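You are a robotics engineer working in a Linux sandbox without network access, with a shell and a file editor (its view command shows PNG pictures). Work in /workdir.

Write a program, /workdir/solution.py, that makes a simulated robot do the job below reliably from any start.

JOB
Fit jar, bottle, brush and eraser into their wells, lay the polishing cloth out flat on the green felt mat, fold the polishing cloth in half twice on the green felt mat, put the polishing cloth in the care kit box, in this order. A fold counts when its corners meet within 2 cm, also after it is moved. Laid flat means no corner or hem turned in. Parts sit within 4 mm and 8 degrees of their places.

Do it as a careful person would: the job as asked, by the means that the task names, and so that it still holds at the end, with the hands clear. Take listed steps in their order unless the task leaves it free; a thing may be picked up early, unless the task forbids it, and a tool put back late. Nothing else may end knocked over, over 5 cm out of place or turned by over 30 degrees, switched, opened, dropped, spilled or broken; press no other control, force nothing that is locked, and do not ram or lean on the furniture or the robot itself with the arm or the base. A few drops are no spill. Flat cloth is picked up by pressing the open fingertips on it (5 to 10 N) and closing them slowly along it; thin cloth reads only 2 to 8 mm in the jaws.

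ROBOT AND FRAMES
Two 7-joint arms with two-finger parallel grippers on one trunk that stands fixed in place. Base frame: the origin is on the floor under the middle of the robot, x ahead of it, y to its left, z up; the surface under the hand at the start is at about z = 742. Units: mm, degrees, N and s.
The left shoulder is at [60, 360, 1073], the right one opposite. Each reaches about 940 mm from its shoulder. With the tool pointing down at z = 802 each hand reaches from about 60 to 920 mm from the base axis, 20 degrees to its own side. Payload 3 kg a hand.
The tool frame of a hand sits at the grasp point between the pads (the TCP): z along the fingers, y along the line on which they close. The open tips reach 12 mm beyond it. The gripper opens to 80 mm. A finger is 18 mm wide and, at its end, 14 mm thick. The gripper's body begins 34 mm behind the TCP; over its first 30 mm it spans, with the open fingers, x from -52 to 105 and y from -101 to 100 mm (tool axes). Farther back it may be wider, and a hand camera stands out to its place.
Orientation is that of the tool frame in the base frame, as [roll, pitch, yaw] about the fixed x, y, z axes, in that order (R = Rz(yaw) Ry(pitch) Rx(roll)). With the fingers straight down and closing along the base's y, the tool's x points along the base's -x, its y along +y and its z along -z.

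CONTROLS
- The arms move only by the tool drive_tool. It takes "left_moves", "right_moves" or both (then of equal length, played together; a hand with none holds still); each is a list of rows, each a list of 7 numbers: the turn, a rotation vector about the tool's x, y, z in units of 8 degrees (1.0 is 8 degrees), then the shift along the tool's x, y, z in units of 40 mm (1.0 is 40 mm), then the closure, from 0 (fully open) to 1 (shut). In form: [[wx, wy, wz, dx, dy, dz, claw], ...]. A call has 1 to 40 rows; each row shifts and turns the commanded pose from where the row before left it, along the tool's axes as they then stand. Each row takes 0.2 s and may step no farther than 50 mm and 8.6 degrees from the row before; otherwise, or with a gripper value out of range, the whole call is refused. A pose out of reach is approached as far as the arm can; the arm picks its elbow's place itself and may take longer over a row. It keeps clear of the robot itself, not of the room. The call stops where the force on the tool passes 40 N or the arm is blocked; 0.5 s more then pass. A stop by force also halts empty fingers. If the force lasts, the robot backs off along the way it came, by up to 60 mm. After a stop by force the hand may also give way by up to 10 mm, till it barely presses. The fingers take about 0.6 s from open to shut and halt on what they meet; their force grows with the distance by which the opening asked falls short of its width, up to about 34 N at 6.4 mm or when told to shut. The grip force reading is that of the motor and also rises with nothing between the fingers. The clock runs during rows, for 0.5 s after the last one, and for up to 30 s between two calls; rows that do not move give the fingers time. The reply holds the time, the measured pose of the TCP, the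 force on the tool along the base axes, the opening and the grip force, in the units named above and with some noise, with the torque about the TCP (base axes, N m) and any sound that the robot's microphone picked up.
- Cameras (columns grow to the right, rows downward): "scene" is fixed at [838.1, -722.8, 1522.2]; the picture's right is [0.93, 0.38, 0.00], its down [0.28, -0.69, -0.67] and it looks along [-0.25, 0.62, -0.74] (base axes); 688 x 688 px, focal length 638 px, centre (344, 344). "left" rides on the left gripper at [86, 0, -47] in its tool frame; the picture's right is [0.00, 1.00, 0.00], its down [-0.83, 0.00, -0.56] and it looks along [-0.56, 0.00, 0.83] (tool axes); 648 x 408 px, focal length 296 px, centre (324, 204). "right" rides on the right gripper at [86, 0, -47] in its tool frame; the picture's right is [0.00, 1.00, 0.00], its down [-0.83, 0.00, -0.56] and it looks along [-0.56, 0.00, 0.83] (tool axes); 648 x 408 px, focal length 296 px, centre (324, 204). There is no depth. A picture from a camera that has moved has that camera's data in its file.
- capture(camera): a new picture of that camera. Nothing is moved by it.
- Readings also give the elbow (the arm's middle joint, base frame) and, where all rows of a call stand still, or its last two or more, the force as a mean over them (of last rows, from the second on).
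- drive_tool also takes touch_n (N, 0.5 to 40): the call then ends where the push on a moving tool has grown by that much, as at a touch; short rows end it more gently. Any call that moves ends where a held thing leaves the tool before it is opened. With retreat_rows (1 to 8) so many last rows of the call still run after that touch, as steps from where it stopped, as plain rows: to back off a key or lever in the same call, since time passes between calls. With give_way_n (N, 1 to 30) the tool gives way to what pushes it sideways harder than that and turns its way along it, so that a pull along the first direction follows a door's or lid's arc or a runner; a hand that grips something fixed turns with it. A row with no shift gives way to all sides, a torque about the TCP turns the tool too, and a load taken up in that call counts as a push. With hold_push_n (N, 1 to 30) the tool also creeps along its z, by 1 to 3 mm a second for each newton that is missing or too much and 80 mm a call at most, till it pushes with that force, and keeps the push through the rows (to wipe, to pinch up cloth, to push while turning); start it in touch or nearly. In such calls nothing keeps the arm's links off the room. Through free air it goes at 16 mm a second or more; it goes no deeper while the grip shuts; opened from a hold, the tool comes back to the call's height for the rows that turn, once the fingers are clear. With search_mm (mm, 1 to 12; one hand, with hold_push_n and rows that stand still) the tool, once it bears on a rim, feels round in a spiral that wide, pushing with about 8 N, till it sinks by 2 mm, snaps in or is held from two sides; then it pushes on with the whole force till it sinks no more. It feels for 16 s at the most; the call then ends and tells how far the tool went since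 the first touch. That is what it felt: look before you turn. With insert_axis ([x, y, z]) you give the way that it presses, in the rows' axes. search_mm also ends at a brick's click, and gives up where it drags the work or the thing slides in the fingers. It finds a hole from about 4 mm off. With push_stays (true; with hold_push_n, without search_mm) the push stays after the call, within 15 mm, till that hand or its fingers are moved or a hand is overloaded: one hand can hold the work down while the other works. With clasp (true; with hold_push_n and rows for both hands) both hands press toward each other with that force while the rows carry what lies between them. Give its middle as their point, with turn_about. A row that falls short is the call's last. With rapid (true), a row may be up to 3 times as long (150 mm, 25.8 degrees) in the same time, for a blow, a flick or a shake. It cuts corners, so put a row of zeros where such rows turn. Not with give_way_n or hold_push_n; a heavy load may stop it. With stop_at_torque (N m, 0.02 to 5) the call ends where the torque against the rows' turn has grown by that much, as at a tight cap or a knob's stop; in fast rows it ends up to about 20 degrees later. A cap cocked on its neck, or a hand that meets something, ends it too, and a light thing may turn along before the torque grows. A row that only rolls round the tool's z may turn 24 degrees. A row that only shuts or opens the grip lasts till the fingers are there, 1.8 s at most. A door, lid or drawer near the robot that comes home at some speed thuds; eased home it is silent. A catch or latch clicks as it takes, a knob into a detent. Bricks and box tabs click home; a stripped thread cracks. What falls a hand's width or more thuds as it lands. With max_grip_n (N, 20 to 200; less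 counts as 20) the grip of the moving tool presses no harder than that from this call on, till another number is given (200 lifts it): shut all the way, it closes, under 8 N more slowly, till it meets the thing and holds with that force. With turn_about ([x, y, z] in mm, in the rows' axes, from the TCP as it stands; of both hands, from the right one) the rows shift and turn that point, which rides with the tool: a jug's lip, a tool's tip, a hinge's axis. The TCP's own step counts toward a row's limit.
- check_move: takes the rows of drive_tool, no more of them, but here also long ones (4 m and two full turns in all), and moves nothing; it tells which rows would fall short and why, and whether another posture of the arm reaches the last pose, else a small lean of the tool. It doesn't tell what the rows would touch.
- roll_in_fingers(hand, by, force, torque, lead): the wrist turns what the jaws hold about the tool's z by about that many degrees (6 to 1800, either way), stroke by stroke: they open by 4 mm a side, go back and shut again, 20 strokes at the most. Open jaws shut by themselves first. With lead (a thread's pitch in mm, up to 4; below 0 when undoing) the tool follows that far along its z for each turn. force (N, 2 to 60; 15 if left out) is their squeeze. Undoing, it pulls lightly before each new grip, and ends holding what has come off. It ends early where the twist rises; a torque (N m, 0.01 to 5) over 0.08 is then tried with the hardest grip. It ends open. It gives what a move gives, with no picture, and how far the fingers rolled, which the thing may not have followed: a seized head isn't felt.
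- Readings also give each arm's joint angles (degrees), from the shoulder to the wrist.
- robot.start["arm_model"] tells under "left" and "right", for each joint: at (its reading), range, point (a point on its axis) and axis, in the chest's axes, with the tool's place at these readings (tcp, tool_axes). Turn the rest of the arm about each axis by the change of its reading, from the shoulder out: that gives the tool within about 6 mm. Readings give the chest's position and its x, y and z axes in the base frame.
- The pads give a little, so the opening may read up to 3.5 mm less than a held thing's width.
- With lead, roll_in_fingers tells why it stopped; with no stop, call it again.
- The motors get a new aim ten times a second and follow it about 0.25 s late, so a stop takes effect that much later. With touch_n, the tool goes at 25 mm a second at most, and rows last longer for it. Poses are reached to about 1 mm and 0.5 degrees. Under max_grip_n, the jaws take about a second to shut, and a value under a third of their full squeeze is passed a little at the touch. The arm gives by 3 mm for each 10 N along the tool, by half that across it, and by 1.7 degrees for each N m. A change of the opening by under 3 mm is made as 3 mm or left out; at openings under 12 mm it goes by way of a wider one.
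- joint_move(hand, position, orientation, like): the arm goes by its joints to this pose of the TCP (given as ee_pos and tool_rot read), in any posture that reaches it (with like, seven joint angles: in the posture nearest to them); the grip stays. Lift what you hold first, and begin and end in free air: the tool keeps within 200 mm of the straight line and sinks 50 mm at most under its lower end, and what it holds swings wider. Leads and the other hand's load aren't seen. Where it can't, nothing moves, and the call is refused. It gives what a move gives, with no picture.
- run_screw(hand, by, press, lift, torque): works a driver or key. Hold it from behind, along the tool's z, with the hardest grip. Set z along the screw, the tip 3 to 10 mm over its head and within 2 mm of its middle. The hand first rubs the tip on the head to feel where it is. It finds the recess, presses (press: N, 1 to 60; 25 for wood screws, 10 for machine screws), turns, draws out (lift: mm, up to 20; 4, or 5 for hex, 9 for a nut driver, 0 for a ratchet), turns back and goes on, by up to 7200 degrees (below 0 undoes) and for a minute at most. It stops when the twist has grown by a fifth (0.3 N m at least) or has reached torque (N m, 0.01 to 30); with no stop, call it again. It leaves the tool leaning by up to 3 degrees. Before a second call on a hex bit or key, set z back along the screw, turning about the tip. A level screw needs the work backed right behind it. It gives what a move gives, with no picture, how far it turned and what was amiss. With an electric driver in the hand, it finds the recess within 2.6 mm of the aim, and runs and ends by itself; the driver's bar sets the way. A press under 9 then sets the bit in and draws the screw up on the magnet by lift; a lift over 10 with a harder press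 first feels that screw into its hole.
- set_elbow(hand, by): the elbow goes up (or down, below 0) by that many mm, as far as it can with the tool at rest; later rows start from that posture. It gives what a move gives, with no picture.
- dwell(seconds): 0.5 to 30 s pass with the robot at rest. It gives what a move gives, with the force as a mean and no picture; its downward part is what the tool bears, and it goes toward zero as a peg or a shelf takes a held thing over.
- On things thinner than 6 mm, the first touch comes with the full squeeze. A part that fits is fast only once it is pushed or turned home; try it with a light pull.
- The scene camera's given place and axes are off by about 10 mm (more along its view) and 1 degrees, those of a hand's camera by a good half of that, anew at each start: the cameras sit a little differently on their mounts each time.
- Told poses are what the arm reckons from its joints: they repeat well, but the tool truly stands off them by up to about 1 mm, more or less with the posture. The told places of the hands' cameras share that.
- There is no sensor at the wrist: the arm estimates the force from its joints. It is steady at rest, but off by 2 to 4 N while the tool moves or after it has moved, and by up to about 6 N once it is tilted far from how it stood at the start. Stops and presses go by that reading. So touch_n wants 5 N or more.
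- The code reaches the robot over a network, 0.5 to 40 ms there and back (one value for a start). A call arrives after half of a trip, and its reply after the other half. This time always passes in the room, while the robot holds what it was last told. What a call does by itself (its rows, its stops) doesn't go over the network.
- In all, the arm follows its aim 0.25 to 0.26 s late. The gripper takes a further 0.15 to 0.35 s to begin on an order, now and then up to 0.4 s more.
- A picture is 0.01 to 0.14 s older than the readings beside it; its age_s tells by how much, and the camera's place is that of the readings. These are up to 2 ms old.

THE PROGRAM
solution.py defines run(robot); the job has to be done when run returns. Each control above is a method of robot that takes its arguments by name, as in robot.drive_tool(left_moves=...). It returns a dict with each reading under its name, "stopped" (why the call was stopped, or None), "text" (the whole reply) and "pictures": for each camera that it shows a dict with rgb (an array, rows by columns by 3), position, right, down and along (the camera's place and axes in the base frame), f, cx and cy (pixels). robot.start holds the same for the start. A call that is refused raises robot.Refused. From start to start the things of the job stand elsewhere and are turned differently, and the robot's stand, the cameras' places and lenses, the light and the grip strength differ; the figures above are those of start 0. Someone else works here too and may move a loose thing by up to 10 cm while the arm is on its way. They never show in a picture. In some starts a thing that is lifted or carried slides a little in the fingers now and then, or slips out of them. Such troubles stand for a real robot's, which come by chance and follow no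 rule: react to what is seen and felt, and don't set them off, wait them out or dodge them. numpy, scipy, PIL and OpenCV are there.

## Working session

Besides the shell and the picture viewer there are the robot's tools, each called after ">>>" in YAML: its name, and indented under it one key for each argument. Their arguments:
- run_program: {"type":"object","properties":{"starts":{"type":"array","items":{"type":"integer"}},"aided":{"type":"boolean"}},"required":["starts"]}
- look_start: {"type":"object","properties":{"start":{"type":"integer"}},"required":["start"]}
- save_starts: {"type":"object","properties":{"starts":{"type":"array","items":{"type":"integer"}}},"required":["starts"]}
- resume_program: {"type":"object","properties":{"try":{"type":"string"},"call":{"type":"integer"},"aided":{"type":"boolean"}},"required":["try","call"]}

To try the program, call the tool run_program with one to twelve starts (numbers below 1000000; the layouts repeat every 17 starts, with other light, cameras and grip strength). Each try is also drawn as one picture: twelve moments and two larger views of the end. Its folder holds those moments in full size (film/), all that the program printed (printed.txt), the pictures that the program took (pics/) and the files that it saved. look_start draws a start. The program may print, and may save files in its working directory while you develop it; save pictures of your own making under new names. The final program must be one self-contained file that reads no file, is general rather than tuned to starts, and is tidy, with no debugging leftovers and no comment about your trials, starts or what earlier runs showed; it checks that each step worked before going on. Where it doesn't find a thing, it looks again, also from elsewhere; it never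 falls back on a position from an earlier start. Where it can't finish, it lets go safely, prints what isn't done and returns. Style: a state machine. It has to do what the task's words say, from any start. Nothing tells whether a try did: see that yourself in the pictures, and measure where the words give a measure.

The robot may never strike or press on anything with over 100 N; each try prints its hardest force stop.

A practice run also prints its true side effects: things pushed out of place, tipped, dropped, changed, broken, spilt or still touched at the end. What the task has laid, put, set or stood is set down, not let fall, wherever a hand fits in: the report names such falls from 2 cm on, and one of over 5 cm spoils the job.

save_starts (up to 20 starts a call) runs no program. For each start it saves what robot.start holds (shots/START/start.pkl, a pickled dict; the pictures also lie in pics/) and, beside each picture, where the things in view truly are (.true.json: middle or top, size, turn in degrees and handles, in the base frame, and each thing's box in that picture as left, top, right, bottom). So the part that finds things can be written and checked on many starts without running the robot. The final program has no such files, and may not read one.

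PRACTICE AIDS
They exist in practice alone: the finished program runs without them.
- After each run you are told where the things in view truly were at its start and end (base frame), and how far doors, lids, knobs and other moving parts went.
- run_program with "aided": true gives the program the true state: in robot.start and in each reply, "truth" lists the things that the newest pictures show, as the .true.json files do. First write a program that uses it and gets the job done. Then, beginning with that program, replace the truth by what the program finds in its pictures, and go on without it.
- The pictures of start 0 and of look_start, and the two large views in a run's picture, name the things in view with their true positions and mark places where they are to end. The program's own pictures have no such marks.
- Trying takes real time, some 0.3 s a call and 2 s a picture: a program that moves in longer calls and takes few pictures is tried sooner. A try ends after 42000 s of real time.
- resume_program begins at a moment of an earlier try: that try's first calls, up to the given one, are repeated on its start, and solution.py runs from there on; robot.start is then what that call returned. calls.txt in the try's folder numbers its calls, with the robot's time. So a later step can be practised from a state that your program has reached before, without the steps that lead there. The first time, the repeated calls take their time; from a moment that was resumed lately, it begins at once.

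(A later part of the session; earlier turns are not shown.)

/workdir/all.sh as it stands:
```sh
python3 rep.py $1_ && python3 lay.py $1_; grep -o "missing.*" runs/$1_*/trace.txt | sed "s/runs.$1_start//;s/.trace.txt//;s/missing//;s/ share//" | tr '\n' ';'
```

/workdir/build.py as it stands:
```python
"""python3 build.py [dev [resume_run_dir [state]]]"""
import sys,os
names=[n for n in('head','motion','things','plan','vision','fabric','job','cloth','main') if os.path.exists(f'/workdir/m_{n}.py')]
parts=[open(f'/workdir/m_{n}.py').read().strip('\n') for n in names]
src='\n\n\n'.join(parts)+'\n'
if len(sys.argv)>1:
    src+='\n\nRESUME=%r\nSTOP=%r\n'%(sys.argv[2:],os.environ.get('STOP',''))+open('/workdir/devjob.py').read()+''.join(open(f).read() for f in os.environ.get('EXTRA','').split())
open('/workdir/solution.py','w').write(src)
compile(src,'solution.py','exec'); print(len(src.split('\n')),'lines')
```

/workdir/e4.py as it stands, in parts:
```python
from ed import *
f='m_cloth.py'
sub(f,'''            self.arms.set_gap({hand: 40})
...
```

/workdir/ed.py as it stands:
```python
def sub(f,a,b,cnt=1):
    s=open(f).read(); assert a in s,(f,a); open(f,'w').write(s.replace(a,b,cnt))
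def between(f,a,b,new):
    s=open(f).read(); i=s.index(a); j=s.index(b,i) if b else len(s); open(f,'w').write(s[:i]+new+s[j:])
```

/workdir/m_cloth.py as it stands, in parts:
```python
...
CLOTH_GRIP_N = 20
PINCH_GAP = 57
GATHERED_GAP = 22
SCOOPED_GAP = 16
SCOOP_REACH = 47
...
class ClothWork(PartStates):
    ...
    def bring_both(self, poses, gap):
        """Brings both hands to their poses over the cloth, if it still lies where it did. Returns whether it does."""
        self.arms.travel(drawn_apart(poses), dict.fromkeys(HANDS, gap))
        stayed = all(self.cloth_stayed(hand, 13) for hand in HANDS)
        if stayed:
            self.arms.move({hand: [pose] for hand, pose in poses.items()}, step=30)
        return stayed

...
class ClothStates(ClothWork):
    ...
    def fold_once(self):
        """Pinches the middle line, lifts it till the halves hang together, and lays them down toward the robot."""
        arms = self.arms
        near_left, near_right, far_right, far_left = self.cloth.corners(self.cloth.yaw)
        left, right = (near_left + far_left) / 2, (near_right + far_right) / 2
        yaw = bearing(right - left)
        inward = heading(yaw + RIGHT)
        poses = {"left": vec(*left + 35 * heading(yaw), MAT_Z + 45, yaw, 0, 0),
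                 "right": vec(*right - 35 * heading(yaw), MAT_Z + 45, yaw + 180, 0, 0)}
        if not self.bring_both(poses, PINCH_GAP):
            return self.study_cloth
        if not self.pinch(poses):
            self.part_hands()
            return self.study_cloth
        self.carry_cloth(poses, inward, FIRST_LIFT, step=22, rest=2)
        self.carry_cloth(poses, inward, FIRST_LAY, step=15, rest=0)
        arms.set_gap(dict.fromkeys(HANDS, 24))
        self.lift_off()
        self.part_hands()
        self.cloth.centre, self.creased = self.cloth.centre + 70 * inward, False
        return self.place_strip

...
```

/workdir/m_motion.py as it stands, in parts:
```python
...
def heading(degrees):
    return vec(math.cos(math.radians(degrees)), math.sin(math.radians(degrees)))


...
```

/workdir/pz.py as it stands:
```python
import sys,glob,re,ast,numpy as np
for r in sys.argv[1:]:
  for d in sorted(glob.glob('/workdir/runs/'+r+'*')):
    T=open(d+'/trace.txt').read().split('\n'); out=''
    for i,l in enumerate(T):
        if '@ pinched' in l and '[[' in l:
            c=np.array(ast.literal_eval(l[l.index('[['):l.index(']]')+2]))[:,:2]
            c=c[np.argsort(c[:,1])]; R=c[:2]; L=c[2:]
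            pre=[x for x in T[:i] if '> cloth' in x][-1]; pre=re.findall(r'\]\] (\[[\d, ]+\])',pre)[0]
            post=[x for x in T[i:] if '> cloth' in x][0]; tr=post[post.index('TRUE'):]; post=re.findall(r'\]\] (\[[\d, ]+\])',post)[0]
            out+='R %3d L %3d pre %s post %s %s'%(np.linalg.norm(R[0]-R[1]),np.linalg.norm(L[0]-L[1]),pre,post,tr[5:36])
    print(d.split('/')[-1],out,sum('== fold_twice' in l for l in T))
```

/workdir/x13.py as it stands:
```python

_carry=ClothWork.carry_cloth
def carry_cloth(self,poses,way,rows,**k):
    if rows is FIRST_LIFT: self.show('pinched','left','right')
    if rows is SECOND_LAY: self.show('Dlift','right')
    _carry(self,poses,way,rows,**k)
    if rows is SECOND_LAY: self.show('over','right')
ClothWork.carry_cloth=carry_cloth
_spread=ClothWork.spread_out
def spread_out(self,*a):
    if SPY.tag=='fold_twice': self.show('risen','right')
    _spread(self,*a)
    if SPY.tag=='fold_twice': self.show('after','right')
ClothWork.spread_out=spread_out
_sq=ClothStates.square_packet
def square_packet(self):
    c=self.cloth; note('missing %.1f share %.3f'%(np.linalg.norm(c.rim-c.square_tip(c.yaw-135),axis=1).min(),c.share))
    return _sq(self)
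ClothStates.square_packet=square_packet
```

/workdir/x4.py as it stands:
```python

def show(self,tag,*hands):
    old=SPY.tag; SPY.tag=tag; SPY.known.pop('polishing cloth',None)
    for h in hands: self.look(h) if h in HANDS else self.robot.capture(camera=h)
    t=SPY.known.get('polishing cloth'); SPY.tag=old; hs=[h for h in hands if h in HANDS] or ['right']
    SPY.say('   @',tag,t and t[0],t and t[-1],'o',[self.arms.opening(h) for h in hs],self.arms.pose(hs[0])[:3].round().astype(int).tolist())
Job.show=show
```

>>> resume_program:
  try: "109_start320"
  call: 165
  aided: true

```text
start 320: the program ran to its end; ended at 235 s after 16 calls; force stops 0; side effects: none; picture: runs/162_start320/film.png
truly, at the start (base frame, mm): shoe cream jar middle [715.0, -62.0, 763.0], turned 164.0 degrees; sole wash bottle middle [607.0, -32.0, 788.0], turned -163.0 degrees; polish brush middle [508.0, -128.0, 760.0], turned 117.0 degrees; suede eraser middle [784.0, -142.0, 758.0], turned -76.0 degrees; polishing cloth middle [694.0, 143.0, 753.0], its own corners [[587.0, 227.0, 744.0], [517.0, 114.0, 743.0], [805.0, 93.0, 743.0], [864.0, 192.0, 750.0]], 39% lying open; green felt mat top [710.0, -115.0, 742.0], turned 90.0 degrees; care kit box top [616.0, -420.0, 746.0], turned -90.0 degrees; care kit box middle [655.0, -420.0, 755.0], turned -90.0 degrees; number one cube middle [580.0, 440.0, 754.0], turned -96.0 degrees; harbour style block middle [642.0, 445.0, 754.0], turned -87.0 degrees; sale header middle [780.0, 460.0, 781.0], turned -90.0 degrees; header rack middle [780.0, 460.0, 750.0], turned -90.0 degrees; number zero cube middle [642.0, 530.0, 754.0], turned -82.0 degrees; dune style block middle [580.0, 530.0, 754.0], turned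 -90.0 degrees; meadow style block middle [704.0, 530.0, 754.0], turned -88.0 degrees
truly, at the end (base frame, mm): polishing cloth middle [597.0, 96.0, 745.0], its own corners [[666.0, 247.0, 743.0], [661.0, -58.0, 743.0], [666.0, -57.0, 744.0], [669.0, 251.0, 744.0]], 53% lying open; green felt mat top [710.0, -115.0, 742.0], turned 90.0 degrees; number one cube middle [580.0, 440.0, 754.0], turned -96.0 degrees; care kit box middle [655.0, -420.0, 755.0], turned -90.0 degrees
variant 2 {'gap': 46, 'inset': 28}
pinched [[542, 249, 744], [525, -55, 743], [795, -60, 743], [797, 248, 743]] R 270 L 255 [2.4, 2.4]
laid [[666, 247, 743], [661, -58, 743], [666, -57, 744], [669, 251, 744]] R 5 L 5 [23.5, 24.5]
```

>>> resume_program:
  try: "151_start417"
  call: 159
  aided: true

```text
start 417: the program ran to its end; ended at 242 s after 16 calls; force stops 0; side effects: none; picture: runs/163_start417/film.png
truly, at the start (base frame, mm): shoe cream jar middle [517.0, 16.0, 763.0], turned 84.0 degrees; sole wash bottle middle [618.0, -121.0, 788.0], turned 137.0 degrees; polish brush middle [494.0, -106.0, 760.0], turned -112.0 degrees; suede eraser middle [749.0, -63.0, 758.0], turned -34.0 degrees; polishing cloth middle [725.0, 167.0, 753.0], its own corners [[631.0, 264.0, 744.0], [546.0, 163.0, 743.0], [826.0, 99.0, 743.0], [900.0, 189.0, 748.0]], 39% lying open; green felt mat top [710.0, -115.0, 742.0], turned 90.0 degrees; care kit box top [616.0, -420.0, 746.0], turned -90.0 degrees; care kit box middle [655.0, -420.0, 755.0], turned -90.0 degrees; number one cube middle [580.0, 440.0, 754.0], turned -96.0 degrees
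truly, at the end (base frame, mm): shoe cream jar middle [758.0, -354.0, 771.0], turned 84.0 degrees; sole wash bottle middle [758.0, -412.0, 796.0], turned 137.0 degrees; polish brush middle [773.0, -479.0, 768.0], turned -90.0 degrees; suede eraser middle [735.0, -478.0, 766.0], turned -90.0 degrees; polishing cloth middle [597.0, 101.0, 745.0], its own corners [[672.0, 247.0, 743.0], [655.0, -58.0, 744.0], [665.0, -51.0, 745.0], [673.0, 255.0, 743.0]], 51% lying open; green felt mat top [710.0, -115.0, 742.0], turned 90.0 degrees; care kit box top [616.0, -420.0, 746.0], turned -90.0 degrees; care kit box middle [655.0, -420.0, 755.0], turned -90.0 degrees
variant 0 {'gap': 46}
pinched [[544, 255, 744], [524, -49, 743], [793, -57, 743], [800, 249, 743]] R 269 L 256 [2.6, 2.2]
laid [[672, 247, 743], [655, -58, 744], [665, -51, 745], [673, 255, 743]] R 12 L 8 [24.3, 24.3]
```

>>> resume_program:
  try: "151_start417"
  call: 159
  aided: true

```text
start 417: the program ran to its end; ended at 242 s after 16 calls; force stops 0; side effects: none; picture: runs/164_start417/film.png
truly, at the start (base frame, mm): shoe cream jar middle [517.0, 16.0, 763.0], turned 84.0 degrees; sole wash bottle middle [618.0, -121.0, 788.0], turned 137.0 degrees; polish brush middle [494.0, -106.0, 760.0], turned -112.0 degrees; suede eraser middle [749.0, -63.0, 758.0], turned -34.0 degrees; polishing cloth middle [725.0, 167.0, 753.0], its own corners [[631.0, 264.0, 744.0], [546.0, 163.0, 743.0], [826.0, 99.0, 743.0], [900.0, 189.0, 748.0]], 39% lying open; green felt mat top [710.0, -115.0, 742.0], turned 90.0 degrees; care kit box top [616.0, -420.0, 746.0], turned -90.0 degrees; care kit box middle [655.0, -420.0, 755.0], turned -90.0 degrees; number one cube middle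 [580.0, 440.0, 754.0], turned -96.0 degrees
truly, at the end (base frame, mm): shoe cream jar middle [758.0, -354.0, 771.0], turned 84.0 degrees; sole wash bottle middle [758.0, -412.0, 796.0], turned 137.0 degrees; polish brush middle [773.0, -479.0, 768.0], turned -90.0 degrees; suede eraser middle [735.0, -478.0, 766.0], turned -90.0 degrees; polishing cloth middle [598.0, 101.0, 745.0], its own corners [[672.0, 249.0, 743.0], [654.0, -55.0, 743.0], [665.0, -52.0, 745.0], [674.0, 255.0, 744.0]], 51% lying open; green felt mat top [710.0, -115.0, 742.0], turned 90.0 degrees; care kit box top [616.0, -420.0, 746.0], turned -90.0 degrees; care kit box middle [655.0, -420.0, 755.0], turned -90.0 degrees
variant 1 {'inset': 26}
pinched [[545, 256, 744], [525, -48, 743], [794, -60, 743], [803, 249, 743]] R 269 L 258 [2.6, 2.6]
laid [[672, 249, 743], [654, -55, 743], [665, -52, 745], [674, 255, 744]] R 12 L 6 [23.4, 23.7]
```

>>> resume_program:
  try: "151_start417"
  call: 159
  aided: true

```text
start 417: the program ran to its end; ended at 245 s after 16 calls; force stops 0; side effects: none; picture: runs/165_start417/film.png
truly, at the start (base frame, mm): shoe cream jar middle [517.0, 16.0, 763.0], turned 84.0 degrees; sole wash bottle middle [618.0, -121.0, 788.0], turned 137.0 degrees; polish brush middle [494.0, -106.0, 760.0], turned -112.0 degrees; suede eraser middle [749.0, -63.0, 758.0], turned -34.0 degrees; polishing cloth middle [725.0, 167.0, 753.0], its own corners [[631.0, 264.0, 744.0], [546.0, 163.0, 743.0], [826.0, 99.0, 743.0], [900.0, 189.0, 748.0]], 39% lying open; green felt mat top [710.0, -115.0, 742.0], turned 90.0 degrees; care kit box top [616.0, -420.0, 746.0], turned -90.0 degrees; care kit box middle [655.0, -420.0, 755.0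], turned -90.0 degrees; number one cube middle [580.0, 440.0, 754.0], turned -96.0 degrees
truly, at the end (base frame, mm): shoe cream jar middle [758.0, -354.0, 771.0], turned 84.0 degrees; sole wash bottle middle [758.0, -412.0, 796.0], turned 137.0 degrees; polish brush middle [773.0, -479.0, 768.0], turned -90.0 degrees; suede eraser middle [735.0, -478.0, 766.0], turned -90.0 degrees; polishing cloth middle [599.0, 102.0, 745.0], its own corners [[670.0, 251.0, 743.0], [662.0, -52.0, 743.0], [664.0, -53.0, 745.0], [675.0, 254.0, 745.0]], 51% lying open; green felt mat top [710.0, -115.0, 742.0], turned 90.0 degrees; care kit box top [616.0, -420.0, 746.0], turned -90.0 degrees; care kit box middle [655.0, -420.0, 755.0], turned -90.0 degrees
variant 2 {'gap': 46, 'inset': 28}
pinched [[545, 256, 744], [523, -48, 743], [794, -59, 743], [802, 250, 743]] R 271 L 257 [2.6, 2.6]
laid [[670, 251, 743], [662, -52, 743], [664, -53, 745], [675, 254, 745]] R 3 L 6 [24.6, 24.3]
```

```bash
cd /workdir && python3 - <<'E'
from ed import *
f='m_cloth.py'
sub(f,'PINCH_GAP = 57\n','PINCH_GAP = 57\nMIDLINE_GAP = 46\n')
sub(f,'left + 35 * heading(yaw)','left + 28 * heading(yaw)')
sub(f,'right - 35 * heading(yaw)','right - 28 * heading(yaw)')
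sub(f,'''        if not self.bring_both(poses, PINCH_GAP):
            return self.study_cloth''','''        if not self.bring_both(poses, MIDLINE_GAP):
            return self.study_cloth''')
E
diff old_cloth14.txt m_cloth.py; EXTRA="x4.py x13.py" python3 build.py dev
```

```text
7a8
> MIDLINE_GAP = 46
310,312c311,313
<         poses = {"left": vec(*left + 35 * heading(yaw), MAT_Z + 45, yaw, 0, 0),
<                  "right": vec(*right - 35 * heading(yaw), MAT_Z + 45, yaw + 180, 0, 0)}
<         if not self.bring_both(poses, PINCH_GAP):
---
>         poses = {"left": vec(*left + 28 * heading(yaw), MAT_Z + 45, yaw, 0, 0),
>                  "right": vec(*right - 28 * heading(yaw), MAT_Z + 45, yaw + 180, 0, 0)}
>         if not self.bring_both(poses, MIDLINE_GAP):
2035 lines
```

>>> run_program:
  starts: [431,432,433,434,435,436,437,438,439,440,441,442]
  aided: true

```text
start 431: the program ran to its end; ended at 478 s after 333 calls; force stops 0; side effects: none; picture: runs/166_start431/film.png
truly, at the start (base frame, mm): shoe cream jar middle [612.0, 60.0, 763.0], turned 175.0 degrees; sole wash bottle middle [605.0, -69.0, 788.0], turned 27.0 degrees; polish brush middle [724.0, -10.0, 760.0], turned 103.0 degrees; suede eraser middle [579.0, -191.0, 758.0], turned 137.0 degrees; polishing cloth middle [695.0, 201.0, 753.0], its own corners [[602.0, 300.0, 744.0], [516.0, 198.0, 743.0], [795.0, 133.0, 743.0], [871.0, 219.0, 750.0]], 39% lying open; green felt mat top [710.0, -65.0, 742.0], turned 90.0 degrees; care kit box top [616.0, -370.0, 746.0], turned -90.0 degrees; care kit box middle [655.0, -370.0, 755.0], turned -90.0 degrees; harbour style block middle [642.0, 495.0, 754.0], turned -87.0 degrees; number one cube middle [580.0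, 490.0, 754.0], turned -96.0 degrees; sale header middle [780.0, 510.0, 781.0], turned -90.0 degrees; header rack middle [780.0, 510.0, 750.0], turned -90.0 degrees
truly, at the end (base frame, mm): shoe cream jar middle [757.0, -304.0, 771.0], turned 175.0 degrees; sole wash bottle middle [758.0, -362.0, 796.0], turned 27.0 degrees; polish brush middle [774.0, -428.0, 768.0], turned 90.0 degrees; suede eraser middle [736.0, -428.0, 766.0], turned -90.0 degrees; polishing cloth middle [589.0, -342.0, 751.0], its own corners [[516.0, -271.0, 747.0], [519.0, -271.0, 759.0], [516.0, -272.0, 759.0], [516.0, -275.0, 749.0]], 26% lying open; green felt mat top [710.0, -65.0, 742.0], turned 90.0 degrees; care kit box top [616.0, -370.0, 746.0], turned -90.0 degrees; number one cube middle [580.0, 490.0, 754.0], turned -96.0 degrees; dune style block middle [580.0, 580.0, 754.0], turned -90.0 degrees; harbour style block middle [642.0, 495.0, 754.0], turned -87.0 degrees; number zero cube middle [642.0, 580.0, 754.0], turned -82.0 degrees; care kit box middle [655.0, -370.0, 755.0], turned -90.0 degrees; meadow style block middle [704.0, 580.0, 754.0], turned -88.0 degrees; sale header middle [780.0, 510.0, 781.0], turned -90.0 degrees; header rack middle [780.0, 510.0, 750.0], turned -90.0 degrees
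smooth_cloth smooth_cloth centre_cloth fold_once press_crease fold_twice smooth_strip fold_twice square_packet take_packet stow_packet check_packet jog_packet check_packet check_parts Done.

start 432: the program ran to its end; ended at 1068 s after 746 calls; force stops 0; side effects: none; picture: runs/166_start432/film.png
truly, at the start (base frame, mm): shoe cream jar middle [579.0, 15.0, 763.0], turned 118.0 degrees; sole wash bottle middle [666.0, -115.0, 788.0], turned -130.0 degrees; polish brush middle [592.0, -186.0, 760.0], turned 101.0 degrees; suede eraser middle [764.0, -23.0, 758.0], turned 144.0 degrees; polishing cloth middle [734.0, 223.0, 753.0], its own corners [[631.0, 314.0, 744.0], [555.0, 206.0, 743.0], [839.0, 164.0, 743.0], [907.0, 258.0, 749.0]], 39% lying open; green felt mat top [710.0, -65.0, 742.0], turned 90.0 degrees; care kit box top [616.0, -370.0, 746.0], turned -90.0 degrees; care kit box middle [655.0, -370.0, 755.0], turned -90.0 degrees; number one cube middle [580.0, 490.0, 754.0], turned -96.0 degrees; harbour style block middle [642.0, 495.0, 754.0], turned -87.0 degrees
truly, at the end (base frame, mm): shoe cream jar middle [757.0, -304.0, 771.0], turned 118.0 degrees; sole wash bottle middle [757.0, -362.0, 796.0], turned -130.0 degrees; polish brush middle [774.0, -427.0, 768.0], turned 90.0 degrees; suede eraser middle [735.0, -428.0, 766.0], turned 90.0 degrees; polishing cloth middle [591.0, -343.0, 752.0], its own corners [[532.0, -271.0, 747.0], [525.0, -276.0, 760.0], [516.0, -278.0, 755.0], [521.0, -271.0, 748.0]], 27% lying open; green felt mat top [710.0, -65.0, 742.0], turned 90.0 degrees; care kit box top [616.0, -370.0, 746.0], turned -90.0 degrees; number one cube middle [580.0, 490.0, 754.0], turned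 -96.0 degrees; dune style block middle [580.0, 580.0, 754.0], turned -90.0 degrees; harbour style block middle [642.0, 495.0, 754.0], turned -87.0 degrees; number zero cube middle [642.0, 580.0, 754.0], turned -82.0 degrees; care kit box middle [655.0, -370.0, 755.0], turned -90.0 degrees; meadow style block middle [704.0, 580.0, 754.0], turned -88.0 degrees; sale header middle [780.0, 510.0, 781.0], turned -90.0 degrees; header rack middle [780.0, 510.0, 750.0], turned -90.0 degrees
smooth_cloth smooth_cloth centre_cloth fold_once press_crease fold_twice fold_twice smooth_strip fold_twice smooth_strip fold_twice smooth_strip fold_twice smooth_strip fold_twice smooth_strip fold_twice smooth_strip fold_twice smooth_strip fold_twice smooth_strip fold_twice smooth_strip fold_twice smooth_strip fold_twice fold_twice square_packet take_packet stow_packet check_packet jog_packet check_packet check_parts Done.

start 433: the program ran to its end; ended at 409 s after 294 calls; force stops 0; side effects: none; picture: runs/166_start433/film.png
truly, at the start (base frame, mm): shoe cream jar middle [708.0, 9.0, 763.0], turned -91.0 degrees; sole wash bottle middle [650.0, 121.0, 788.0], turned -131.0 degrees; polish brush middle [580.0, 39.0, 760.0], turned 120.0 degrees; suede eraser middle [791.0, -45.0, 758.0], turned 76.0 degrees; polishing cloth middle [785.0, 337.0, 753.0], its own corners [[663.0, 399.0, 744.0], [617.0, 274.0, 743.0], [902.0, 307.0, 743.0], [945.0, 412.0, 750.0]], 39% lying open; green felt mat top [760.0, 35.0, 742.0], turned 90.0 degrees; care kit box top [666.0, -270.0, 746.0], turned -90.0 degrees; number one cube middle [630.0, 590.0, 754.0], turned -96.0 degrees; harbour style block middle [692.0, 595.0, 754.0], turned -87.0 degrees; care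 kit box middle [705.0, -270.0, 755.0], turned -90.0 degrees; dune style block middle [630.0, 680.0, 754.0], turned -90.0 degrees; sale header middle [830.0, 610.0, 781.0], turned -90.0 degrees; number zero cube middle [692.0, 680.0, 754.0], turned -82.0 degrees
truly, at the end (base frame, mm): shoe cream jar middle [808.0, -204.0, 771.0], turned -91.0 degrees; sole wash bottle middle [807.0, -261.0, 796.0], turned -131.0 degrees; polish brush middle [824.0, -328.0, 768.0], turned 90.0 degrees; suede eraser middle [786.0, -327.0, 766.0], turned 90.0 degrees; polishing cloth middle [639.0, -242.0, 750.0], its own corners [[566.0, -170.0, 747.0], [572.0, -171.0, 758.0], [568.0, -172.0, 757.0], [566.0, -173.0, 751.0]], 27% lying open; green felt mat top [760.0, 35.0, 742.0], turned 90.0 degrees; care kit box top [666.0, -270.0, 746.0], turned -90.0 degrees; care kit box middle [705.0, -270.0, 755.0], turned -90.0 degrees
smooth_cloth smooth_cloth centre_cloth fold_once press_crease fold_twice square_packet take_packet stow_packet check_packet jog_packet check_packet check_parts Done.

start 434: the program ran to its end; ended at 420 s after 299 calls; force stops 0; side effects: none; picture: runs/166_start434/film.png
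truly, at the start (base frame, mm): shoe cream jar middle [517.0, 16.0, 763.0], turned 84.0 degrees; sole wash bottle middle [618.0, -121.0, 788.0], turned 137.0 degrees; polish brush middle [494.0, -106.0, 760.0], turned -112.0 degrees; suede eraser middle [749.0, -63.0, 758.0], turned -34.0 degrees; polishing cloth middle [725.0, 167.0, 753.0], its own corners [[631.0, 264.0, 744.0], [546.0, 163.0, 743.0], [826.0, 99.0, 743.0], [900.0, 189.0, 748.0]], 39% lying open; green felt mat top [710.0, -115.0, 742.0], turned 90.0 degrees; care kit box top [616.0, -420.0, 746.0], turned -90.0 degrees; number one cube middle [580.0, 440.0, 754.0], turned -96.0 degrees; harbour style block middle [642.0, 445.0, 754.0], turned -87.0 degrees; care kit box middle [655.0, -420.0, 755.0], turned -90.0 degrees; sale header middle [780.0, 460.0, 781.0], turned -90.0 degrees; dune style block middle [580.0, 530.0, 754.0], turned -90.0 degrees; number zero cube middle [642.0, 530.0, 754.0], turned -82.0 degrees; header rack middle [780.0, 460.0, 750.0], turned -90.0 degrees; meadow style block middle [704.0, 530.0, 754.0], turned -88.0 degrees
truly, at the end (base frame, mm): shoe cream jar middle [757.0, -354.0, 771.0], turned 84.0 degrees; sole wash bottle middle [758.0, -412.0, 796.0], turned 137.0 degrees; polish brush middle [773.0, -477.0, 768.0], turned -90.0 degrees; suede eraser middle [735.0, -478.0, 766.0], turned -90.0 degrees; polishing cloth middle [588.0, -392.0, 750.0], its own corners [[516.0, -321.0, 747.0], [520.0, -321.0, 759.0], [516.0, -321.0, 750.0], [516.0, -321.0, 749.0]], 26% lying open; green felt mat top [710.0, -115.0, 742.0], turned 90.0 degrees; care kit box top [616.0, -420.0, 746.0], turned -90.0 degrees; number one cube middle [580.0, 440.0, 754.0], turned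 -96.0 degrees; dune style block middle [580.0, 530.0, 754.0], turned -90.0 degrees; harbour style block middle [642.0, 445.0, 754.0], turned -87.0 degrees; number zero cube middle [642.0, 530.0, 754.0], turned -82.0 degrees; care kit box middle [655.0, -420.0, 755.0], turned -90.0 degrees; meadow style block middle [704.0, 530.0, 754.0], turned -88.0 degrees; sale header middle [780.0, 460.0, 781.0], turned -90.0 degrees; header rack middle [780.0, 460.0, 750.0], turned -90.0 degrees
smooth_cloth smooth_cloth centre_cloth fold_once press_crease fold_twice square_packet take_packet stow_packet check_packet jog_packet check_packet check_parts Done.

start 435: the program ran to its end; ended at 423 s after 301 calls; force stops 0; side effects: none; picture: runs/166_start435/film.png
truly, at the start (base frame, mm): shoe cream jar middle [737.0, -102.0, 763.0], turned 55.0 degrees; sole wash bottle middle [649.0, -152.0, 788.0], turned -33.0 degrees; polish brush middle [583.0, -143.0, 760.0], turned -86.0 degrees; suede eraser middle [587.0, -61.0, 758.0], turned -165.0 degrees; polishing cloth middle [727.0, 243.0, 753.0], its own corners [[623.0, 332.0, 744.0], [550.0, 220.0, 743.0], [834.0, 187.0, 743.0], [899.0, 280.0, 749.0]], 39% lying open; green felt mat top [710.0, -15.0, 742.0], turned 90.0 degrees; care kit box top [616.0, -320.0, 746.0], turned -90.0 degrees; care kit box middle [655.0, -320.0, 755.0], turned -90.0 degrees
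truly, at the end (base frame, mm): shoe cream jar middle [757.0, -253.0, 771.0], turned 68.0 degrees; sole wash bottle middle [758.0, -312.0, 796.0], turned -33.0 degrees; polish brush middle [773.0, -378.0, 768.0], turned -91.0 degrees; suede eraser middle [735.0, -377.0, 766.0], turned 90.0 degrees; polishing cloth middle [591.0, -292.0, 751.0], its own corners [[530.0, -221.0, 747.0], [528.0, -223.0, 758.0], [523.0, -221.0, 755.0], [519.0, -221.0, 747.0]], 26% lying open; green felt mat top [710.0, -15.0, 742.0], turned 90.0 degrees; care kit box top [616.0, -320.0, 746.0], turned -90.0 degrees; harbour style block middle [642.0, 545.0, 754.0], turned -87.0 degrees; care kit box middle [655.0, -320.0, 755.0], turned -90.0 degrees; sale header middle [780.0, 560.0, 781.0], turned -90.0 degrees
inspect_part smooth_cloth smooth_cloth centre_cloth fold_once press_crease fold_twice square_packet take_packet stow_packet check_packet jog_packet check_packet check_parts Done.

start 436: the program ran to its end; ended at 399 s after 282 calls; force stops 0; side effects: none; picture: runs/166_start436/film.png
truly, at the start (base frame, mm): shoe cream jar middle [764.0, -85.0, 763.0], turned 102.0 degrees; sole wash bottle middle [612.0, 65.0, 788.0], turned -176.0 degrees; polish brush middle [702.0, -7.0, 760.0], turned -34.0 degrees; suede eraser middle [555.0, 121.0, 758.0], turned -164.0 degrees; polishing cloth middle [719.0, 317.0, 753.0], its own corners [[605.0, 393.0, 744.0], [543.0, 277.0, 743.0], [832.0, 273.0, 743.0], [884.0, 377.0, 748.0]], 39% lying open; green felt mat top [710.0, 35.0, 742.0], turned 90.0 degrees; care kit box top [616.0, -270.0, 746.0], turned -90.0 degrees; care kit box middle [655.0, -270.0, 755.0], turned -90.0 degrees; number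 one cube middle [580.0, 590.0, 754.0], turned -96.0 degrees; harbour style block middle [642.0, 595.0, 754.0], turned -87.0 degrees; sale header middle [780.0, 610.0, 781.0], turned -90.0 degrees
truly, at the end (base frame, mm): sole wash bottle middle [758.0, -261.0, 796.0], turned -176.0 degrees; polish brush middle [773.0, -328.0, 768.0], turned -90.0 degrees; suede eraser middle [736.0, -327.0, 766.0], turned 90.0 degrees; polishing cloth middle [589.0, -242.0, 750.0], its own corners [[516.0, -171.0, 747.0], [517.0, -173.0, 757.0], [516.0, -177.0, 757.0], [516.0, -171.0, 749.0]], 27% lying open; green felt mat top [710.0, 35.0, 742.0], turned 90.0 degrees; care kit box top [616.0, -270.0, 746.0], turned -90.0 degrees; care kit box middle [655.0, -270.0, 755.0], turned -90.0 degrees
smooth_cloth smooth_cloth centre_cloth fold_once press_crease fold_twice square_packet take_packet stow_packet check_packet jog_packet check_packet check_parts Done.

start 437: the program ran to its end; ended at 458 s after 327 calls; force stops 0; side effects: none; picture: runs/166_start437/film.png
truly, at the start (base frame, mm): shoe cream jar middle [666.0, 25.0, 763.0], turned -87.0 degrees; sole wash bottle middle [520.0, -205.0, 788.0], turned 9.0 degrees; polish brush middle [651.0, -116.0, 760.0], turned 160.0 degrees; suede eraser middle [566.0, -118.0, 758.0], turned -175.0 degrees; polishing cloth middle [714.0, 209.0, 753.0], its own corners [[621.0, 310.0, 744.0], [534.0, 209.0, 743.0], [813.0, 140.0, 743.0], [890.0, 227.0, 749.0]], 39% lying open; green felt mat top [710.0, -65.0, 742.0], turned 90.0 degrees; care kit box top [616.0, -370.0, 746.0], turned -90.0 degrees; care kit box middle [655.0, -370.0, 755.0], turned -90.0 degrees; number one cube middle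 [580.0, 490.0, 754.0], turned -96.0 degrees; harbour style block middle [642.0, 495.0, 754.0], turned -87.0 degrees
truly, at the end (base frame, mm): shoe cream jar middle [757.0, -303.0, 771.0], turned -87.0 degrees; sole wash bottle middle [757.0, -362.0, 796.0], turned 6.0 degrees; polish brush middle [774.0, -428.0, 768.0], turned -90.0 degrees; suede eraser middle [735.0, -428.0, 766.0], turned 90.0 degrees; polishing cloth middle [589.0, -343.0, 750.0], its own corners [[516.0, -271.0, 747.0], [526.0, -271.0, 757.0], [521.0, -272.0, 757.0], [516.0, -272.0, 749.0]], 27% lying open; green felt mat top [710.0, -65.0, 742.0], turned 90.0 degrees; care kit box top [616.0, -370.0, 746.0], turned -90.0 degrees; number one cube middle [580.0, 490.0, 754.0], turned -96.0 degrees; dune style block middle [580.0, 580.0, 754.0], turned -90.0 degrees; harbour style block middle [642.0, 495.0, 754.0], turned -87.0 degrees; number zero cube middle [642.0, 580.0, 754.0], turned -82.0 degrees; care kit box middle [655.0, -370.0, 755.0], turned -90.0 degrees; meadow style block middle [704.0, 580.0, 754.0], turned -88.0 degrees; sale header middle [780.0, 510.0, 781.0], turned -90.0 degrees; header rack middle [780.0, 510.0, 750.0], turned -90.0 degrees
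search_part inspect_part smooth_cloth smooth_cloth centre_cloth fold_once press_crease fold_twice square_packet take_packet stow_packet check_packet jog_packet check_packet check_parts Done.

start 438: the program ran to its end; ended at 425 s after 298 calls; force stops 0; side effects: none; picture: runs/166_start438/film.png
truly, at the start (base frame, mm): shoe cream jar middle [706.0, 68.0, 763.0], turned 170.0 degrees; sole wash bottle middle [784.0, -79.0, 788.0], turned -11.0 degrees; polish brush middle [726.0, -147.0, 760.0], turned -179.0 degrees; suede eraser middle [636.0, 80.0, 758.0], turned 128.0 degrees; polishing cloth middle [753.0, 277.0, 753.0], its own corners [[628.0, 331.0, 744.0], [587.0, 206.0, 743.0], [872.0, 253.0, 743.0], [907.0, 363.0, 749.0]], 39% lying open; green felt mat top [760.0, -15.0, 742.0], turned 90.0 degrees; care kit box top [666.0, -320.0, 746.0], turned -90.0 degrees; care kit box middle [705.0, -320.0, 755.0], turned -90.0 degrees
truly, at the end (base frame, mm): shoe cream jar middle [807.0, -254.0, 771.0], turned 170.0 degrees; sole wash bottle middle [808.0, -312.0, 796.0], turned -12.0 degrees; polish brush middle [822.0, -377.0, 768.0], turned -90.0 degrees; suede eraser middle [784.0, -378.0, 766.0], turned 90.0 degrees; polishing cloth middle [638.0, -292.0, 751.0], its own corners [[566.0, -227.0, 747.0], [572.0, -221.0, 754.0], [566.0, -228.0, 759.0], [566.0, -235.0, 749.0]], 26% lying open; green felt mat top [760.0, -15.0, 742.0], turned 90.0 degrees; care kit box top [666.0, -320.0, 746.0], turned -90.0 degrees; harbour style block middle [692.0, 545.0, 754.0], turned -87.0 degrees; care kit box middle [705.0, -320.0, 755.0], turned -90.0 degrees
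smooth_cloth smooth_cloth centre_cloth fold_once press_crease fold_twice square_packet take_packet stow_packet check_packet jog_packet check_packet check_parts Done.

start 439: the program ran to its end; ended at 467 s after 327 calls; force stops 0; side effects: none; picture: runs/166_start439/film.png
truly, at the start (base frame, mm): shoe cream jar middle [715.0, -63.0, 763.0], turned 164.0 degrees; sole wash bottle middle [607.0, -32.0, 788.0], turned -163.0 degrees; polish brush middle [508.0, -129.0, 760.0], turned 117.0 degrees; suede eraser middle [784.0, -143.0, 758.0], turned -77.0 degrees; polishing cloth middle [694.0, 143.0, 753.0], its own corners [[587.0, 227.0, 744.0], [517.0, 114.0, 743.0], [805.0, 92.0, 743.0], [864.0, 192.0, 750.0]], 39% lying open; green felt mat top [710.0, -115.0, 742.0], turned 90.0 degrees; care kit box top [616.0, -420.0, 746.0], turned -90.0 degrees; number one cube middle [580.0, 440.0, 754.0], turned -96.0 degrees; harbour style block middle [642.0, 445.0, 754.0], turned -87.0 degrees; care kit box middle [655.0, -420.0, 755.0], turned -90.0 degrees; sale header middle [780.0, 460.0, 781.0], turned -90.0 degrees; header rack middle [780.0, 460.0, 750.0], turned -90.0 degrees
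truly, at the end (base frame, mm): shoe cream jar middle [758.0, -355.0, 771.0], turned 164.0 degrees; sole wash bottle middle [757.0, -413.0, 796.0], turned -163.0 degrees; polish brush middle [773.0, -478.0, 768.0], turned 90.0 degrees; suede eraser middle [736.0, -479.0, 766.0], turned -90.0 degrees; polishing cloth middle [588.0, -392.0, 750.0], its own corners [[516.0, -321.0, 747.0], [521.0, -322.0, 758.0], [517.0, -323.0, 759.0], [516.0, -325.0, 749.0]], 26% lying open; green felt mat top [710.0, -115.0, 742.0], turned 90.0 degrees; care kit box top [616.0, -420.0, 746.0], turned -90.0 degrees; number one cube middle [580.0, 440.0, 754.0], turned -96.0 degrees; dune style block middle [580.0, 530.0, 754.0], turned -90.0 degrees; harbour style block middle [642.0, 445.0, 754.0], turned -87.0 degrees; number zero cube middle [642.0, 530.0, 754.0], turned -82.0 degrees; care kit box middle [655.0, -420.0, 755.0], turned -90.0 degrees; meadow style block middle [704.0, 530.0, 754.0], turned -88.0 degrees; sale header middle [780.0, 460.0, 781.0], turned -90.0 degrees; header rack middle [780.0, 460.0, 750.0], turned -90.0 degrees
smooth_cloth smooth_cloth centre_cloth fold_once press_crease fold_twice smooth_strip fold_twice square_packet take_packet stow_packet check_packet jog_packet check_packet check_parts Done.

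start 440: the program ran to its end; ended at 740 s after 521 calls; force stops 1, the hardest at 52 N; side effects: none; picture: runs/166_start440/film.png
truly, at the start (base frame, mm): shoe cream jar middle [718.0, -70.0, 763.0], turned -51.0 degrees; sole wash bottle middle [577.0, 77.0, 788.0], turned -21.0 degrees; polish brush middle [578.0, -12.0, 760.0], turned -5.0 degrees; suede eraser middle [709.0, 53.0, 758.0], turned -177.0 degrees; polishing cloth middle [725.0, 266.0, 753.0], its own corners [[624.0, 358.0, 744.0], [546.0, 250.0, 743.0], [830.0, 207.0, 743.0], [899.0, 296.0, 750.0]], 39% lying open; green felt mat top [710.0, 35.0, 742.0], turned 90.0 degrees; care kit box top [616.0, -270.0, 746.0], turned -90.0 degrees; care kit box middle [655.0, -270.0, 755.0], turned -90.0 degrees; number one cube middle [580.0, 590.0, 754.0], turned -96.0 degrees; harbour style block middle [642.0, 595.0, 754.0], turned -87.0 degrees
truly, at the end (base frame, mm): shoe cream jar middle [756.0, -203.0, 771.0], turned -51.0 degrees; sole wash bottle middle [758.0, -262.0, 796.0], turned -15.0 degrees; polish brush middle [774.0, -328.0, 768.0], turned 90.0 degrees; suede eraser middle [735.0, -327.0, 766.0], turned 89.0 degrees; polishing cloth middle [590.0, -241.0, 751.0], its own corners [[520.0, -170.0, 747.0], [526.0, -171.0, 755.0], [516.0, -174.0, 755.0], [517.0, -170.0, 749.0]], 26% lying open; green felt mat top [710.0, 35.0, 742.0], turned 90.0 degrees; care kit box top [616.0, -270.0, 746.0], turned -90.0 degrees; care kit box middle [655.0, -270.0, 755.0], turned -90.0 degrees
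inspect_part smooth_cloth smooth_cloth centre_cloth fold_once press_crease fold_twice smooth_strip fold_twice smooth_strip fold_twice smooth_strip fold_twice smooth_strip fold_twice smooth_strip fold_twice square_packet take_packet stow_packet check_packet jog_packet check_packet check_parts Done.

start 441: the program ran to its end; ended at 551 s after 390 calls; force stops 0; side effects: none; picture: runs/166_start441/film.png
truly, at the start (base frame, mm): shoe cream jar middle [576.0, -161.0, 763.0], turned -24.0 degrees; sole wash bottle middle [564.0, -26.0, 788.0], turned 89.0 degrees; polish brush middle [755.0, -20.0, 760.0], turned 97.0 degrees; suede eraser middle [730.0, -126.0, 758.0], turned -45.0 degrees; polishing cloth middle [741.0, 130.0, 753.0], its own corners [[636.0, 217.0, 744.0], [563.0, 106.0, 743.0], [849.0, 75.0, 743.0], [914.0, 169.0, 750.0]], 39% lying open; green felt mat top [710.0, -65.0, 742.0], turned 90.0 degrees; care kit box top [616.0, -370.0, 746.0], turned -90.0 degrees; care kit box middle [655.0, -370.0, 755.0], turned -90.0 degrees; number one cube middle [580.0, 490.0, 754.0], turned -96.0 degrees; harbour style block middle [642.0, 495.0, 754.0], turned -87.0 degrees
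truly, at the end (base frame, mm): shoe cream jar middle [757.0, -304.0, 771.0], turned -22.0 degrees; sole wash bottle middle [758.0, -363.0, 796.0], turned 89.0 degrees; polish brush middle [773.0, -429.0, 768.0], turned 90.0 degrees; suede eraser middle [735.0, -429.0, 766.0], turned -90.0 degrees; polishing cloth middle [593.0, -342.0, 751.0], its own corners [[525.0, -271.0, 747.0], [519.0, -273.0, 759.0], [518.0, -272.0, 758.0], [525.0, -275.0, 749.0]], 26% lying open; green felt mat top [710.0, -65.0, 742.0], turned 90.0 degrees; care kit box top [616.0, -370.0, 746.0], turned -90.0 degrees; harbour style block middle [642.0, 495.0, 754.0], turned -87.0 degrees; care kit box middle [655.0, -370.0, 755.0], turned -90.0 degrees; sale header middle [780.0, 510.0, 781.0], turned -90.0 degrees
inspect_part inspect_part inspect_part smooth_cloth smooth_cloth centre_cloth fold_once press_crease fold_twice smooth_strip fold_twice square_packet take_packet stow_packet check_packet jog_packet check_packet check_parts Done.

start 442: the program ran to its end; ended at 523 s after 356 calls; force stops 0; side effects: none; picture: runs/166_start442/film.png
truly, at the start (base frame, mm): shoe cream jar middle [779.0, 176.0, 763.0], turned 117.0 degrees; sole wash bottle middle [700.0, -105.0, 788.0], turned -44.0 degrees; polish brush middle [730.0, 13.0, 760.0], turned -164.0 degrees; suede eraser middle [550.0, 39.0, 758.0], turned -73.0 degrees; polishing cloth middle [722.0, 338.0, 753.0], its own corners [[606.0, 411.0, 744.0], [550.0, 291.0, 743.0], [836.0, 298.0, 743.0], [887.0, 401.0, 749.0]], 40% lying open; green felt mat top [710.0, 35.0, 742.0], turned 90.0 degrees; care kit box top [616.0, -270.0, 746.0], turned -90.0 degrees; care kit box middle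 [655.0, -270.0, 755.0], turned -90.0 degrees
truly, at the end (base frame, mm): shoe cream jar middle [757.0, -204.0, 771.0], turned 98.0 degrees; sole wash bottle middle [758.0, -262.0, 796.0], turned -44.0 degrees; polish brush middle [773.0, -328.0, 768.0], turned -90.0 degrees; suede eraser middle [735.0, -328.0, 766.0], turned -90.0 degrees; polishing cloth middle [590.0, -243.0, 750.0], its own corners [[518.0, -171.0, 747.0], [526.0, -173.0, 756.0], [517.0, -174.0, 750.0], [516.0, -171.0, 749.0]], 28% lying open; green felt mat top [710.0, 35.0, 742.0], turned 90.0 degrees; care kit box top [616.0, -270.0, 746.0], turned -90.0 degrees; care kit box middle [655.0, -270.0, 755.0], turned -90.0 degrees
stand_part inspect_part smooth_cloth smooth_cloth centre_cloth fold_once press_crease fold_twice smooth_strip fold_twice square_packet take_packet stow_packet check_packet jog_packet check_packet check_parts Done.
```

```bash
cd /workdir; sh all.sh 166; echo; python3 pz.py 166_; grep -n "STOP\|stopped" runs/166_start440/trace.txt | cut -c1-300 | head
```

```text
431 478s t4 i4 | sm2 ce F1 press_crease F2 smooth_strip F2 tp jog | f1 8/5 5/3 | 5.9/3.0 6.7/3.3 | pp13 tp14 ck14 ck12 |  
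432 1068s t4 i4 | sm2 ce F1 press_crease F22 smooth_strip F2 smooth_strip F2 smooth_strip F2 smooth_strip F2 smooth_strip F2 smooth_strip F2 smooth_strip F2 smooth_strip F2 smooth_strip F2 smooth_strip F22 tp jog | f1 8/16 3/24 | 3.2/13.3 2.7/5.9 2.7/6.3 2.5/5.9 3.2/5.9 3.0/4.2 2.7/3.2 2.7/2.9 2.7/2.1 2.7/3.2 4.2/3.4 | pp24 tp25 ck34 ck19 |  
433 408s t4 i4 | sm2 ce F1 press_crease F2 tp jog | f1 11/3 6/4 | 5.9/3.4 | pp10 tp17 ck20 ck12 |  
434 420s t4 i5 | sm2 ce F1 press_crease F2 tp jog | f1 7/5 6/6 | 6.1/6.1 | pp13 tp17 ck19 ck12 |  
435 423s t5 i4 insp | sm2 ce F1 press_crease F2 tp jog | f1 10/5 6/7 | 6.5/3.1 | pp15 tp14 ck29 ck14 |  
436 399s t4 i4 | sm2 ce F1 press_crease F2 tp jog | f1 13/1 7/6 | 5.9/3.3 | pp11 tp14 ck21 ck11 |  
437 458s t4 i5 SEARCH insp | sm2 ce F1 press_crease F2 tp jog | f1 10/5 8/6 | 6.4/6.1 | pp12 tp18 ck22 ck14 |  
438 425s t4 i4 | sm2 ce F1 press_crease F2 tp jog | f1 10/3 8/5 | 7.7/3.1 | pp14 tp14 ck18 ck16 |  
439 466s t4 i4 | sm2 ce F1 press_crease F2 smooth_strip F2 tp jog | f1 9/1 4/1 | 6.0/2.5 6.5/3.5 | pp12 tp19 ck18 ck12 |  
440 739s t5 i4 insp | sm2 ce F1 press_crease F2 smooth_strip F2 smooth_strip F2 smooth_strip F2 smooth_strip F2 smooth_strip F2 tp jog | f1 9/5 5/2 | 5.4/2.5 6.5/2.5 4.0/3.2 6.1/2.5 6.1/2.5 5.8/3.2 | pp9 tp10 ck19 ck10 | F2#268  
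441 551s t7 i5 insp insp insp | sm2 ce F1 press_crease F2 smooth_strip F2 tp jog | f1 9/2 6/5 | 8.5/2.3 6.1/3.4 | pp14 tp17 ck13 ck13 |  
442 523s t5 i4 stand insp | sm2 ce F1 press_crease F2 smooth_strip F2 tp jog | f1 13/2 7/5 | 9.6/3.3 6.3/14.8 | pp16 tp14 ck25 ck12 |  
166 431     0,  1   4,  1   1,  0 | -10,  4  -6,  2  -9, -2 |  -3,  3  -1,  1  -2, -2 | 14 14 12
166 432    -6,  1  -6,  6 -18,  4 | -12,  9 -20, 20 -29, 11 |   8,  8   6, 16   1,  8 | 25 34 19
166 433    -1,  2  -5, -1  -6, -3 | -10,  7 -13,  4 -16, -1 |  -2,  2  -3,  0  -5, -4 | 17 20 12
166 434    -1,  2  -1, -1  -6,  0 |  -9,  5  -9,  2 -13, -1 |   0,  0   0,  0  -3, -3 | 17 19 12
166 435    -3,  3  -6,  2 -10,  0 | -11,  7 -21,  6 -27,  4 |   8,  8   5,  5   0,  3 | 14 29 14
166 436     0,  0  -6,  4  -4,  1 |  -8,  5 -15,  8 -17,  6 |   0,  0  -4,  4  -2,  1 | 14 21 11
166 437    -1,  6  -6, -1  -7, -3 | -11,  6 -16, -1 -18, -6 |  -1,  1  -4, -3  -7, -7 | 18 22 14
166 438     0,  1  -2,  1  -1, -6 | -11,  4 -13,  0 -10,-13 |  -6,  6  -1,  1   0, -8 | 14 18 16
166 439    -2,  4  -8,  3  -8,  1 |  -8,  4 -11,  1 -14, -3 |  -3,  3  -2,  1  -4, -3 | 19 18 12
166 440    -1, -1  -2,  5  -6,  0 | -11,  4 -13,  7 -17, -3 |   2,  2   0,  6  -5, -4 | 10 19 10
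166 441    -1, -1   1,  2   0,  6 | -10,  3  -3,  4  -6,  4 |  -3,  3   4,  6   3,  6 | 17 13 13
166 442    -1,  4  -3,  4  -8,  3 |  -8,  3 -16,  6 -23, -1 |   1,  1  -1,  3  -7, -4 | 14 25 12
median     -1,  2  -4,  2  -6,  0 | -10,  5 -13,  4 -17, -1 |   0,  2  -1,  2  -2, -3 |
sd          2,  2   3,  2   5,  3 |   1,  2   5,  5   7,  6 |   4,  3   3,  5   3,  5 |
431: 11.5 0.266;432: 8.6 0.267;433: 9.5 0.273;434: 8.1 0.271;435: 8.1 0.258;436: 7.2 0.272;437: 7.2 0.269;438: 9.3 0.267;439: 6.9 0.271;440: 15.0 0.265;441: 10.8 0.267;442: 7.8 0.270;
166_start431 R 264 L 255 pre [301, 305, 303, 293, 416, 434] post [314, 149, 310, 150, 342, 349] ([305, 5, 304, 8, 300, 310], (0 2
166_start432 R 266 L 252 pre [300, 302, 305, 292, 414, 434] post [297, 149, 309, 150, 343, 333] ([307, 16, 308, 9, 303, 312], ( 13
166_start433 R 268 L 255 pre [301, 305, 308, 294, 418, 436] post [313, 153, 311, 153, 344, 352] ([306, 3, 307, 12, 305, 308], ( 1
166_start434 R 270 L 257 pre [297, 308, 302, 300, 418, 435] post [309, 155, 309, 148, 341, 348] ([303, 5, 307, 8, 300, 310], (0 1
166_start435 R 269 L 256 pre [299, 303, 304, 293, 414, 434] post [313, 149, 312, 148, 343, 349] ([305, 5, 306, 10, 300, 311], ( 1
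166_start436 R 269 L 255 pre [300, 303, 306, 291, 414, 435] post [314, 152, 309, 152, 343, 350] ([304, 2, 306, 13, 303, 307], ( 1
166_start437 R 269 L 254 pre [301, 305, 306, 293, 416, 436] post [314, 151, 311, 153, 343, 352] ([304, 5, 306, 10, 300, 310], ( 1
166_start438 R 268 L 255 pre [299, 302, 304, 291, 413, 433] post [313, 150, 309, 148, 341, 349] ([303, 4, 307, 11, 300, 310], ( 1
166_start439 R 267 L 257 pre [298, 304, 304, 300, 417, 436] post [309, 155, 308, 151, 342, 347] ([304, 2, 307, 9, 303, 308], (0 2
166_start440 R 271 L 255 pre [299, 306, 303, 295, 415, 436] post [313, 152, 312, 149, 343, 351] ([304, 5, 306, 9, 299, 311], (0 6
166_start441 R 271 L 254 pre [301, 305, 303, 293, 415, 435] post [315, 150, 310, 149, 343, 350] ([306, 2, 307, 10, 304, 309], ( 2
166_start442 R 269 L 254 pre [300, 303, 305, 292, 414, 434] post [313, 151, 308, 152, 341, 350] ([305, 2, 306, 13, 303, 308], ( 2
87:#36 t=46.8 real 2 n=5 {'touch_n': 7} stopped in row 5 (right hand): the force on the tool changed by as much as was asked; the commanded pose now lies on the row's line, as far along as the tool got | r [756.5, -204.4, 786.4] [180.0, -0.4, -149.8] F[0.4, -1.4, 1.2] o49.0 g31
119:#50 t=61.6 real 2 n=21  stopped in row 5 (right hand): the held thing left the tool; the commanded pose is now the measured one | r [608.5, 25.4, 854.8] [179.9, 0.4, -135.3] F[0.3, -1.0, -0.5] o22.3 g0
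182:#79 t=97.6 real 2 n=5 {'touch_n': 7} stopped in row 5 (right hand): the force on the tool changed by as much as was asked; the commanded pose now lies on the row's line, as far along as the tool got | r [756.7, -262.6, 812.9] [-179.9, 0.2, -135.2] F[-0.5, 0.1, 0.4] o32.0 g30
260:#117 t=149.5 real 2 n=5 {'touch_n': 7} stopped in row 5 (right hand): the force on the tool changed by as much as was asked; the commanded pose now lies on the row's line, as far along as the tool got | r [733.8, -328.6, 788.6] [179.9, 28.0, 179.1] F[0.5, -0.6, 1.3] o45.4 g31
446:#225 t=299.2 real 8 n=8 {'max_grip_n': 200} stopped in row 8 (right hand): the held thing left the tool; the commanded pose is now the measured one | l [641.6, -14.9, 758.6] [-177.0, 14.6, 0.1] F[-0.2, 0.1, 1.6] o14.8 g0 | r [533.6, -14.5, 758.4] [176.2, 20.0, -179.4] F[0.2, -1.0, 1.7] o15.8 g2
515:#268 t=359.2 real 6 n=8 {'max_grip_n': 200} stopped in row 8 (right hand): the force on the tool passed its limit at 52 N (the readings are from after the stop); the commanded pose is now the measured one | l [645.5, -13.5, 758.6] [-176.8, 14.7, 0.4] F[-1.7, 0.0, 0.1] o16.6 g0 | r [535.6, -18.8,
720:#395 t=541.4 real 10 n=8 {'max_grip_n': 200} stopped in row 8 (right hand): the held thing left the tool; the commanded pose is now the measured one | l [644.2, -11.7, 758.5] [-176.6, 14.8, -0.2] F[-0.8, 1.2, -0.2] o16.2 g0 | r [536.2, -8.8, 758.8] [176.3, 19.9, 179.5] F[-0.3, 0.6, 2.7] o15.1 g2
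789:#438 t=604.0 real 8 n=8 {'max_grip_n': 200} stopped in row 8 (right hand): the held thing left the tool; the commanded pose is now the measured one | l [642.0, -10.7, 758.7] [-176.8, 14.6, -0.5] F[-1.2, -0.8, 0.4] o16.6 g0 | r [532.2, -9.5, 758.6] [176.5, 20.2, 179.6] F[-0.6, -2.2, 1.5] o14.8 g1
```

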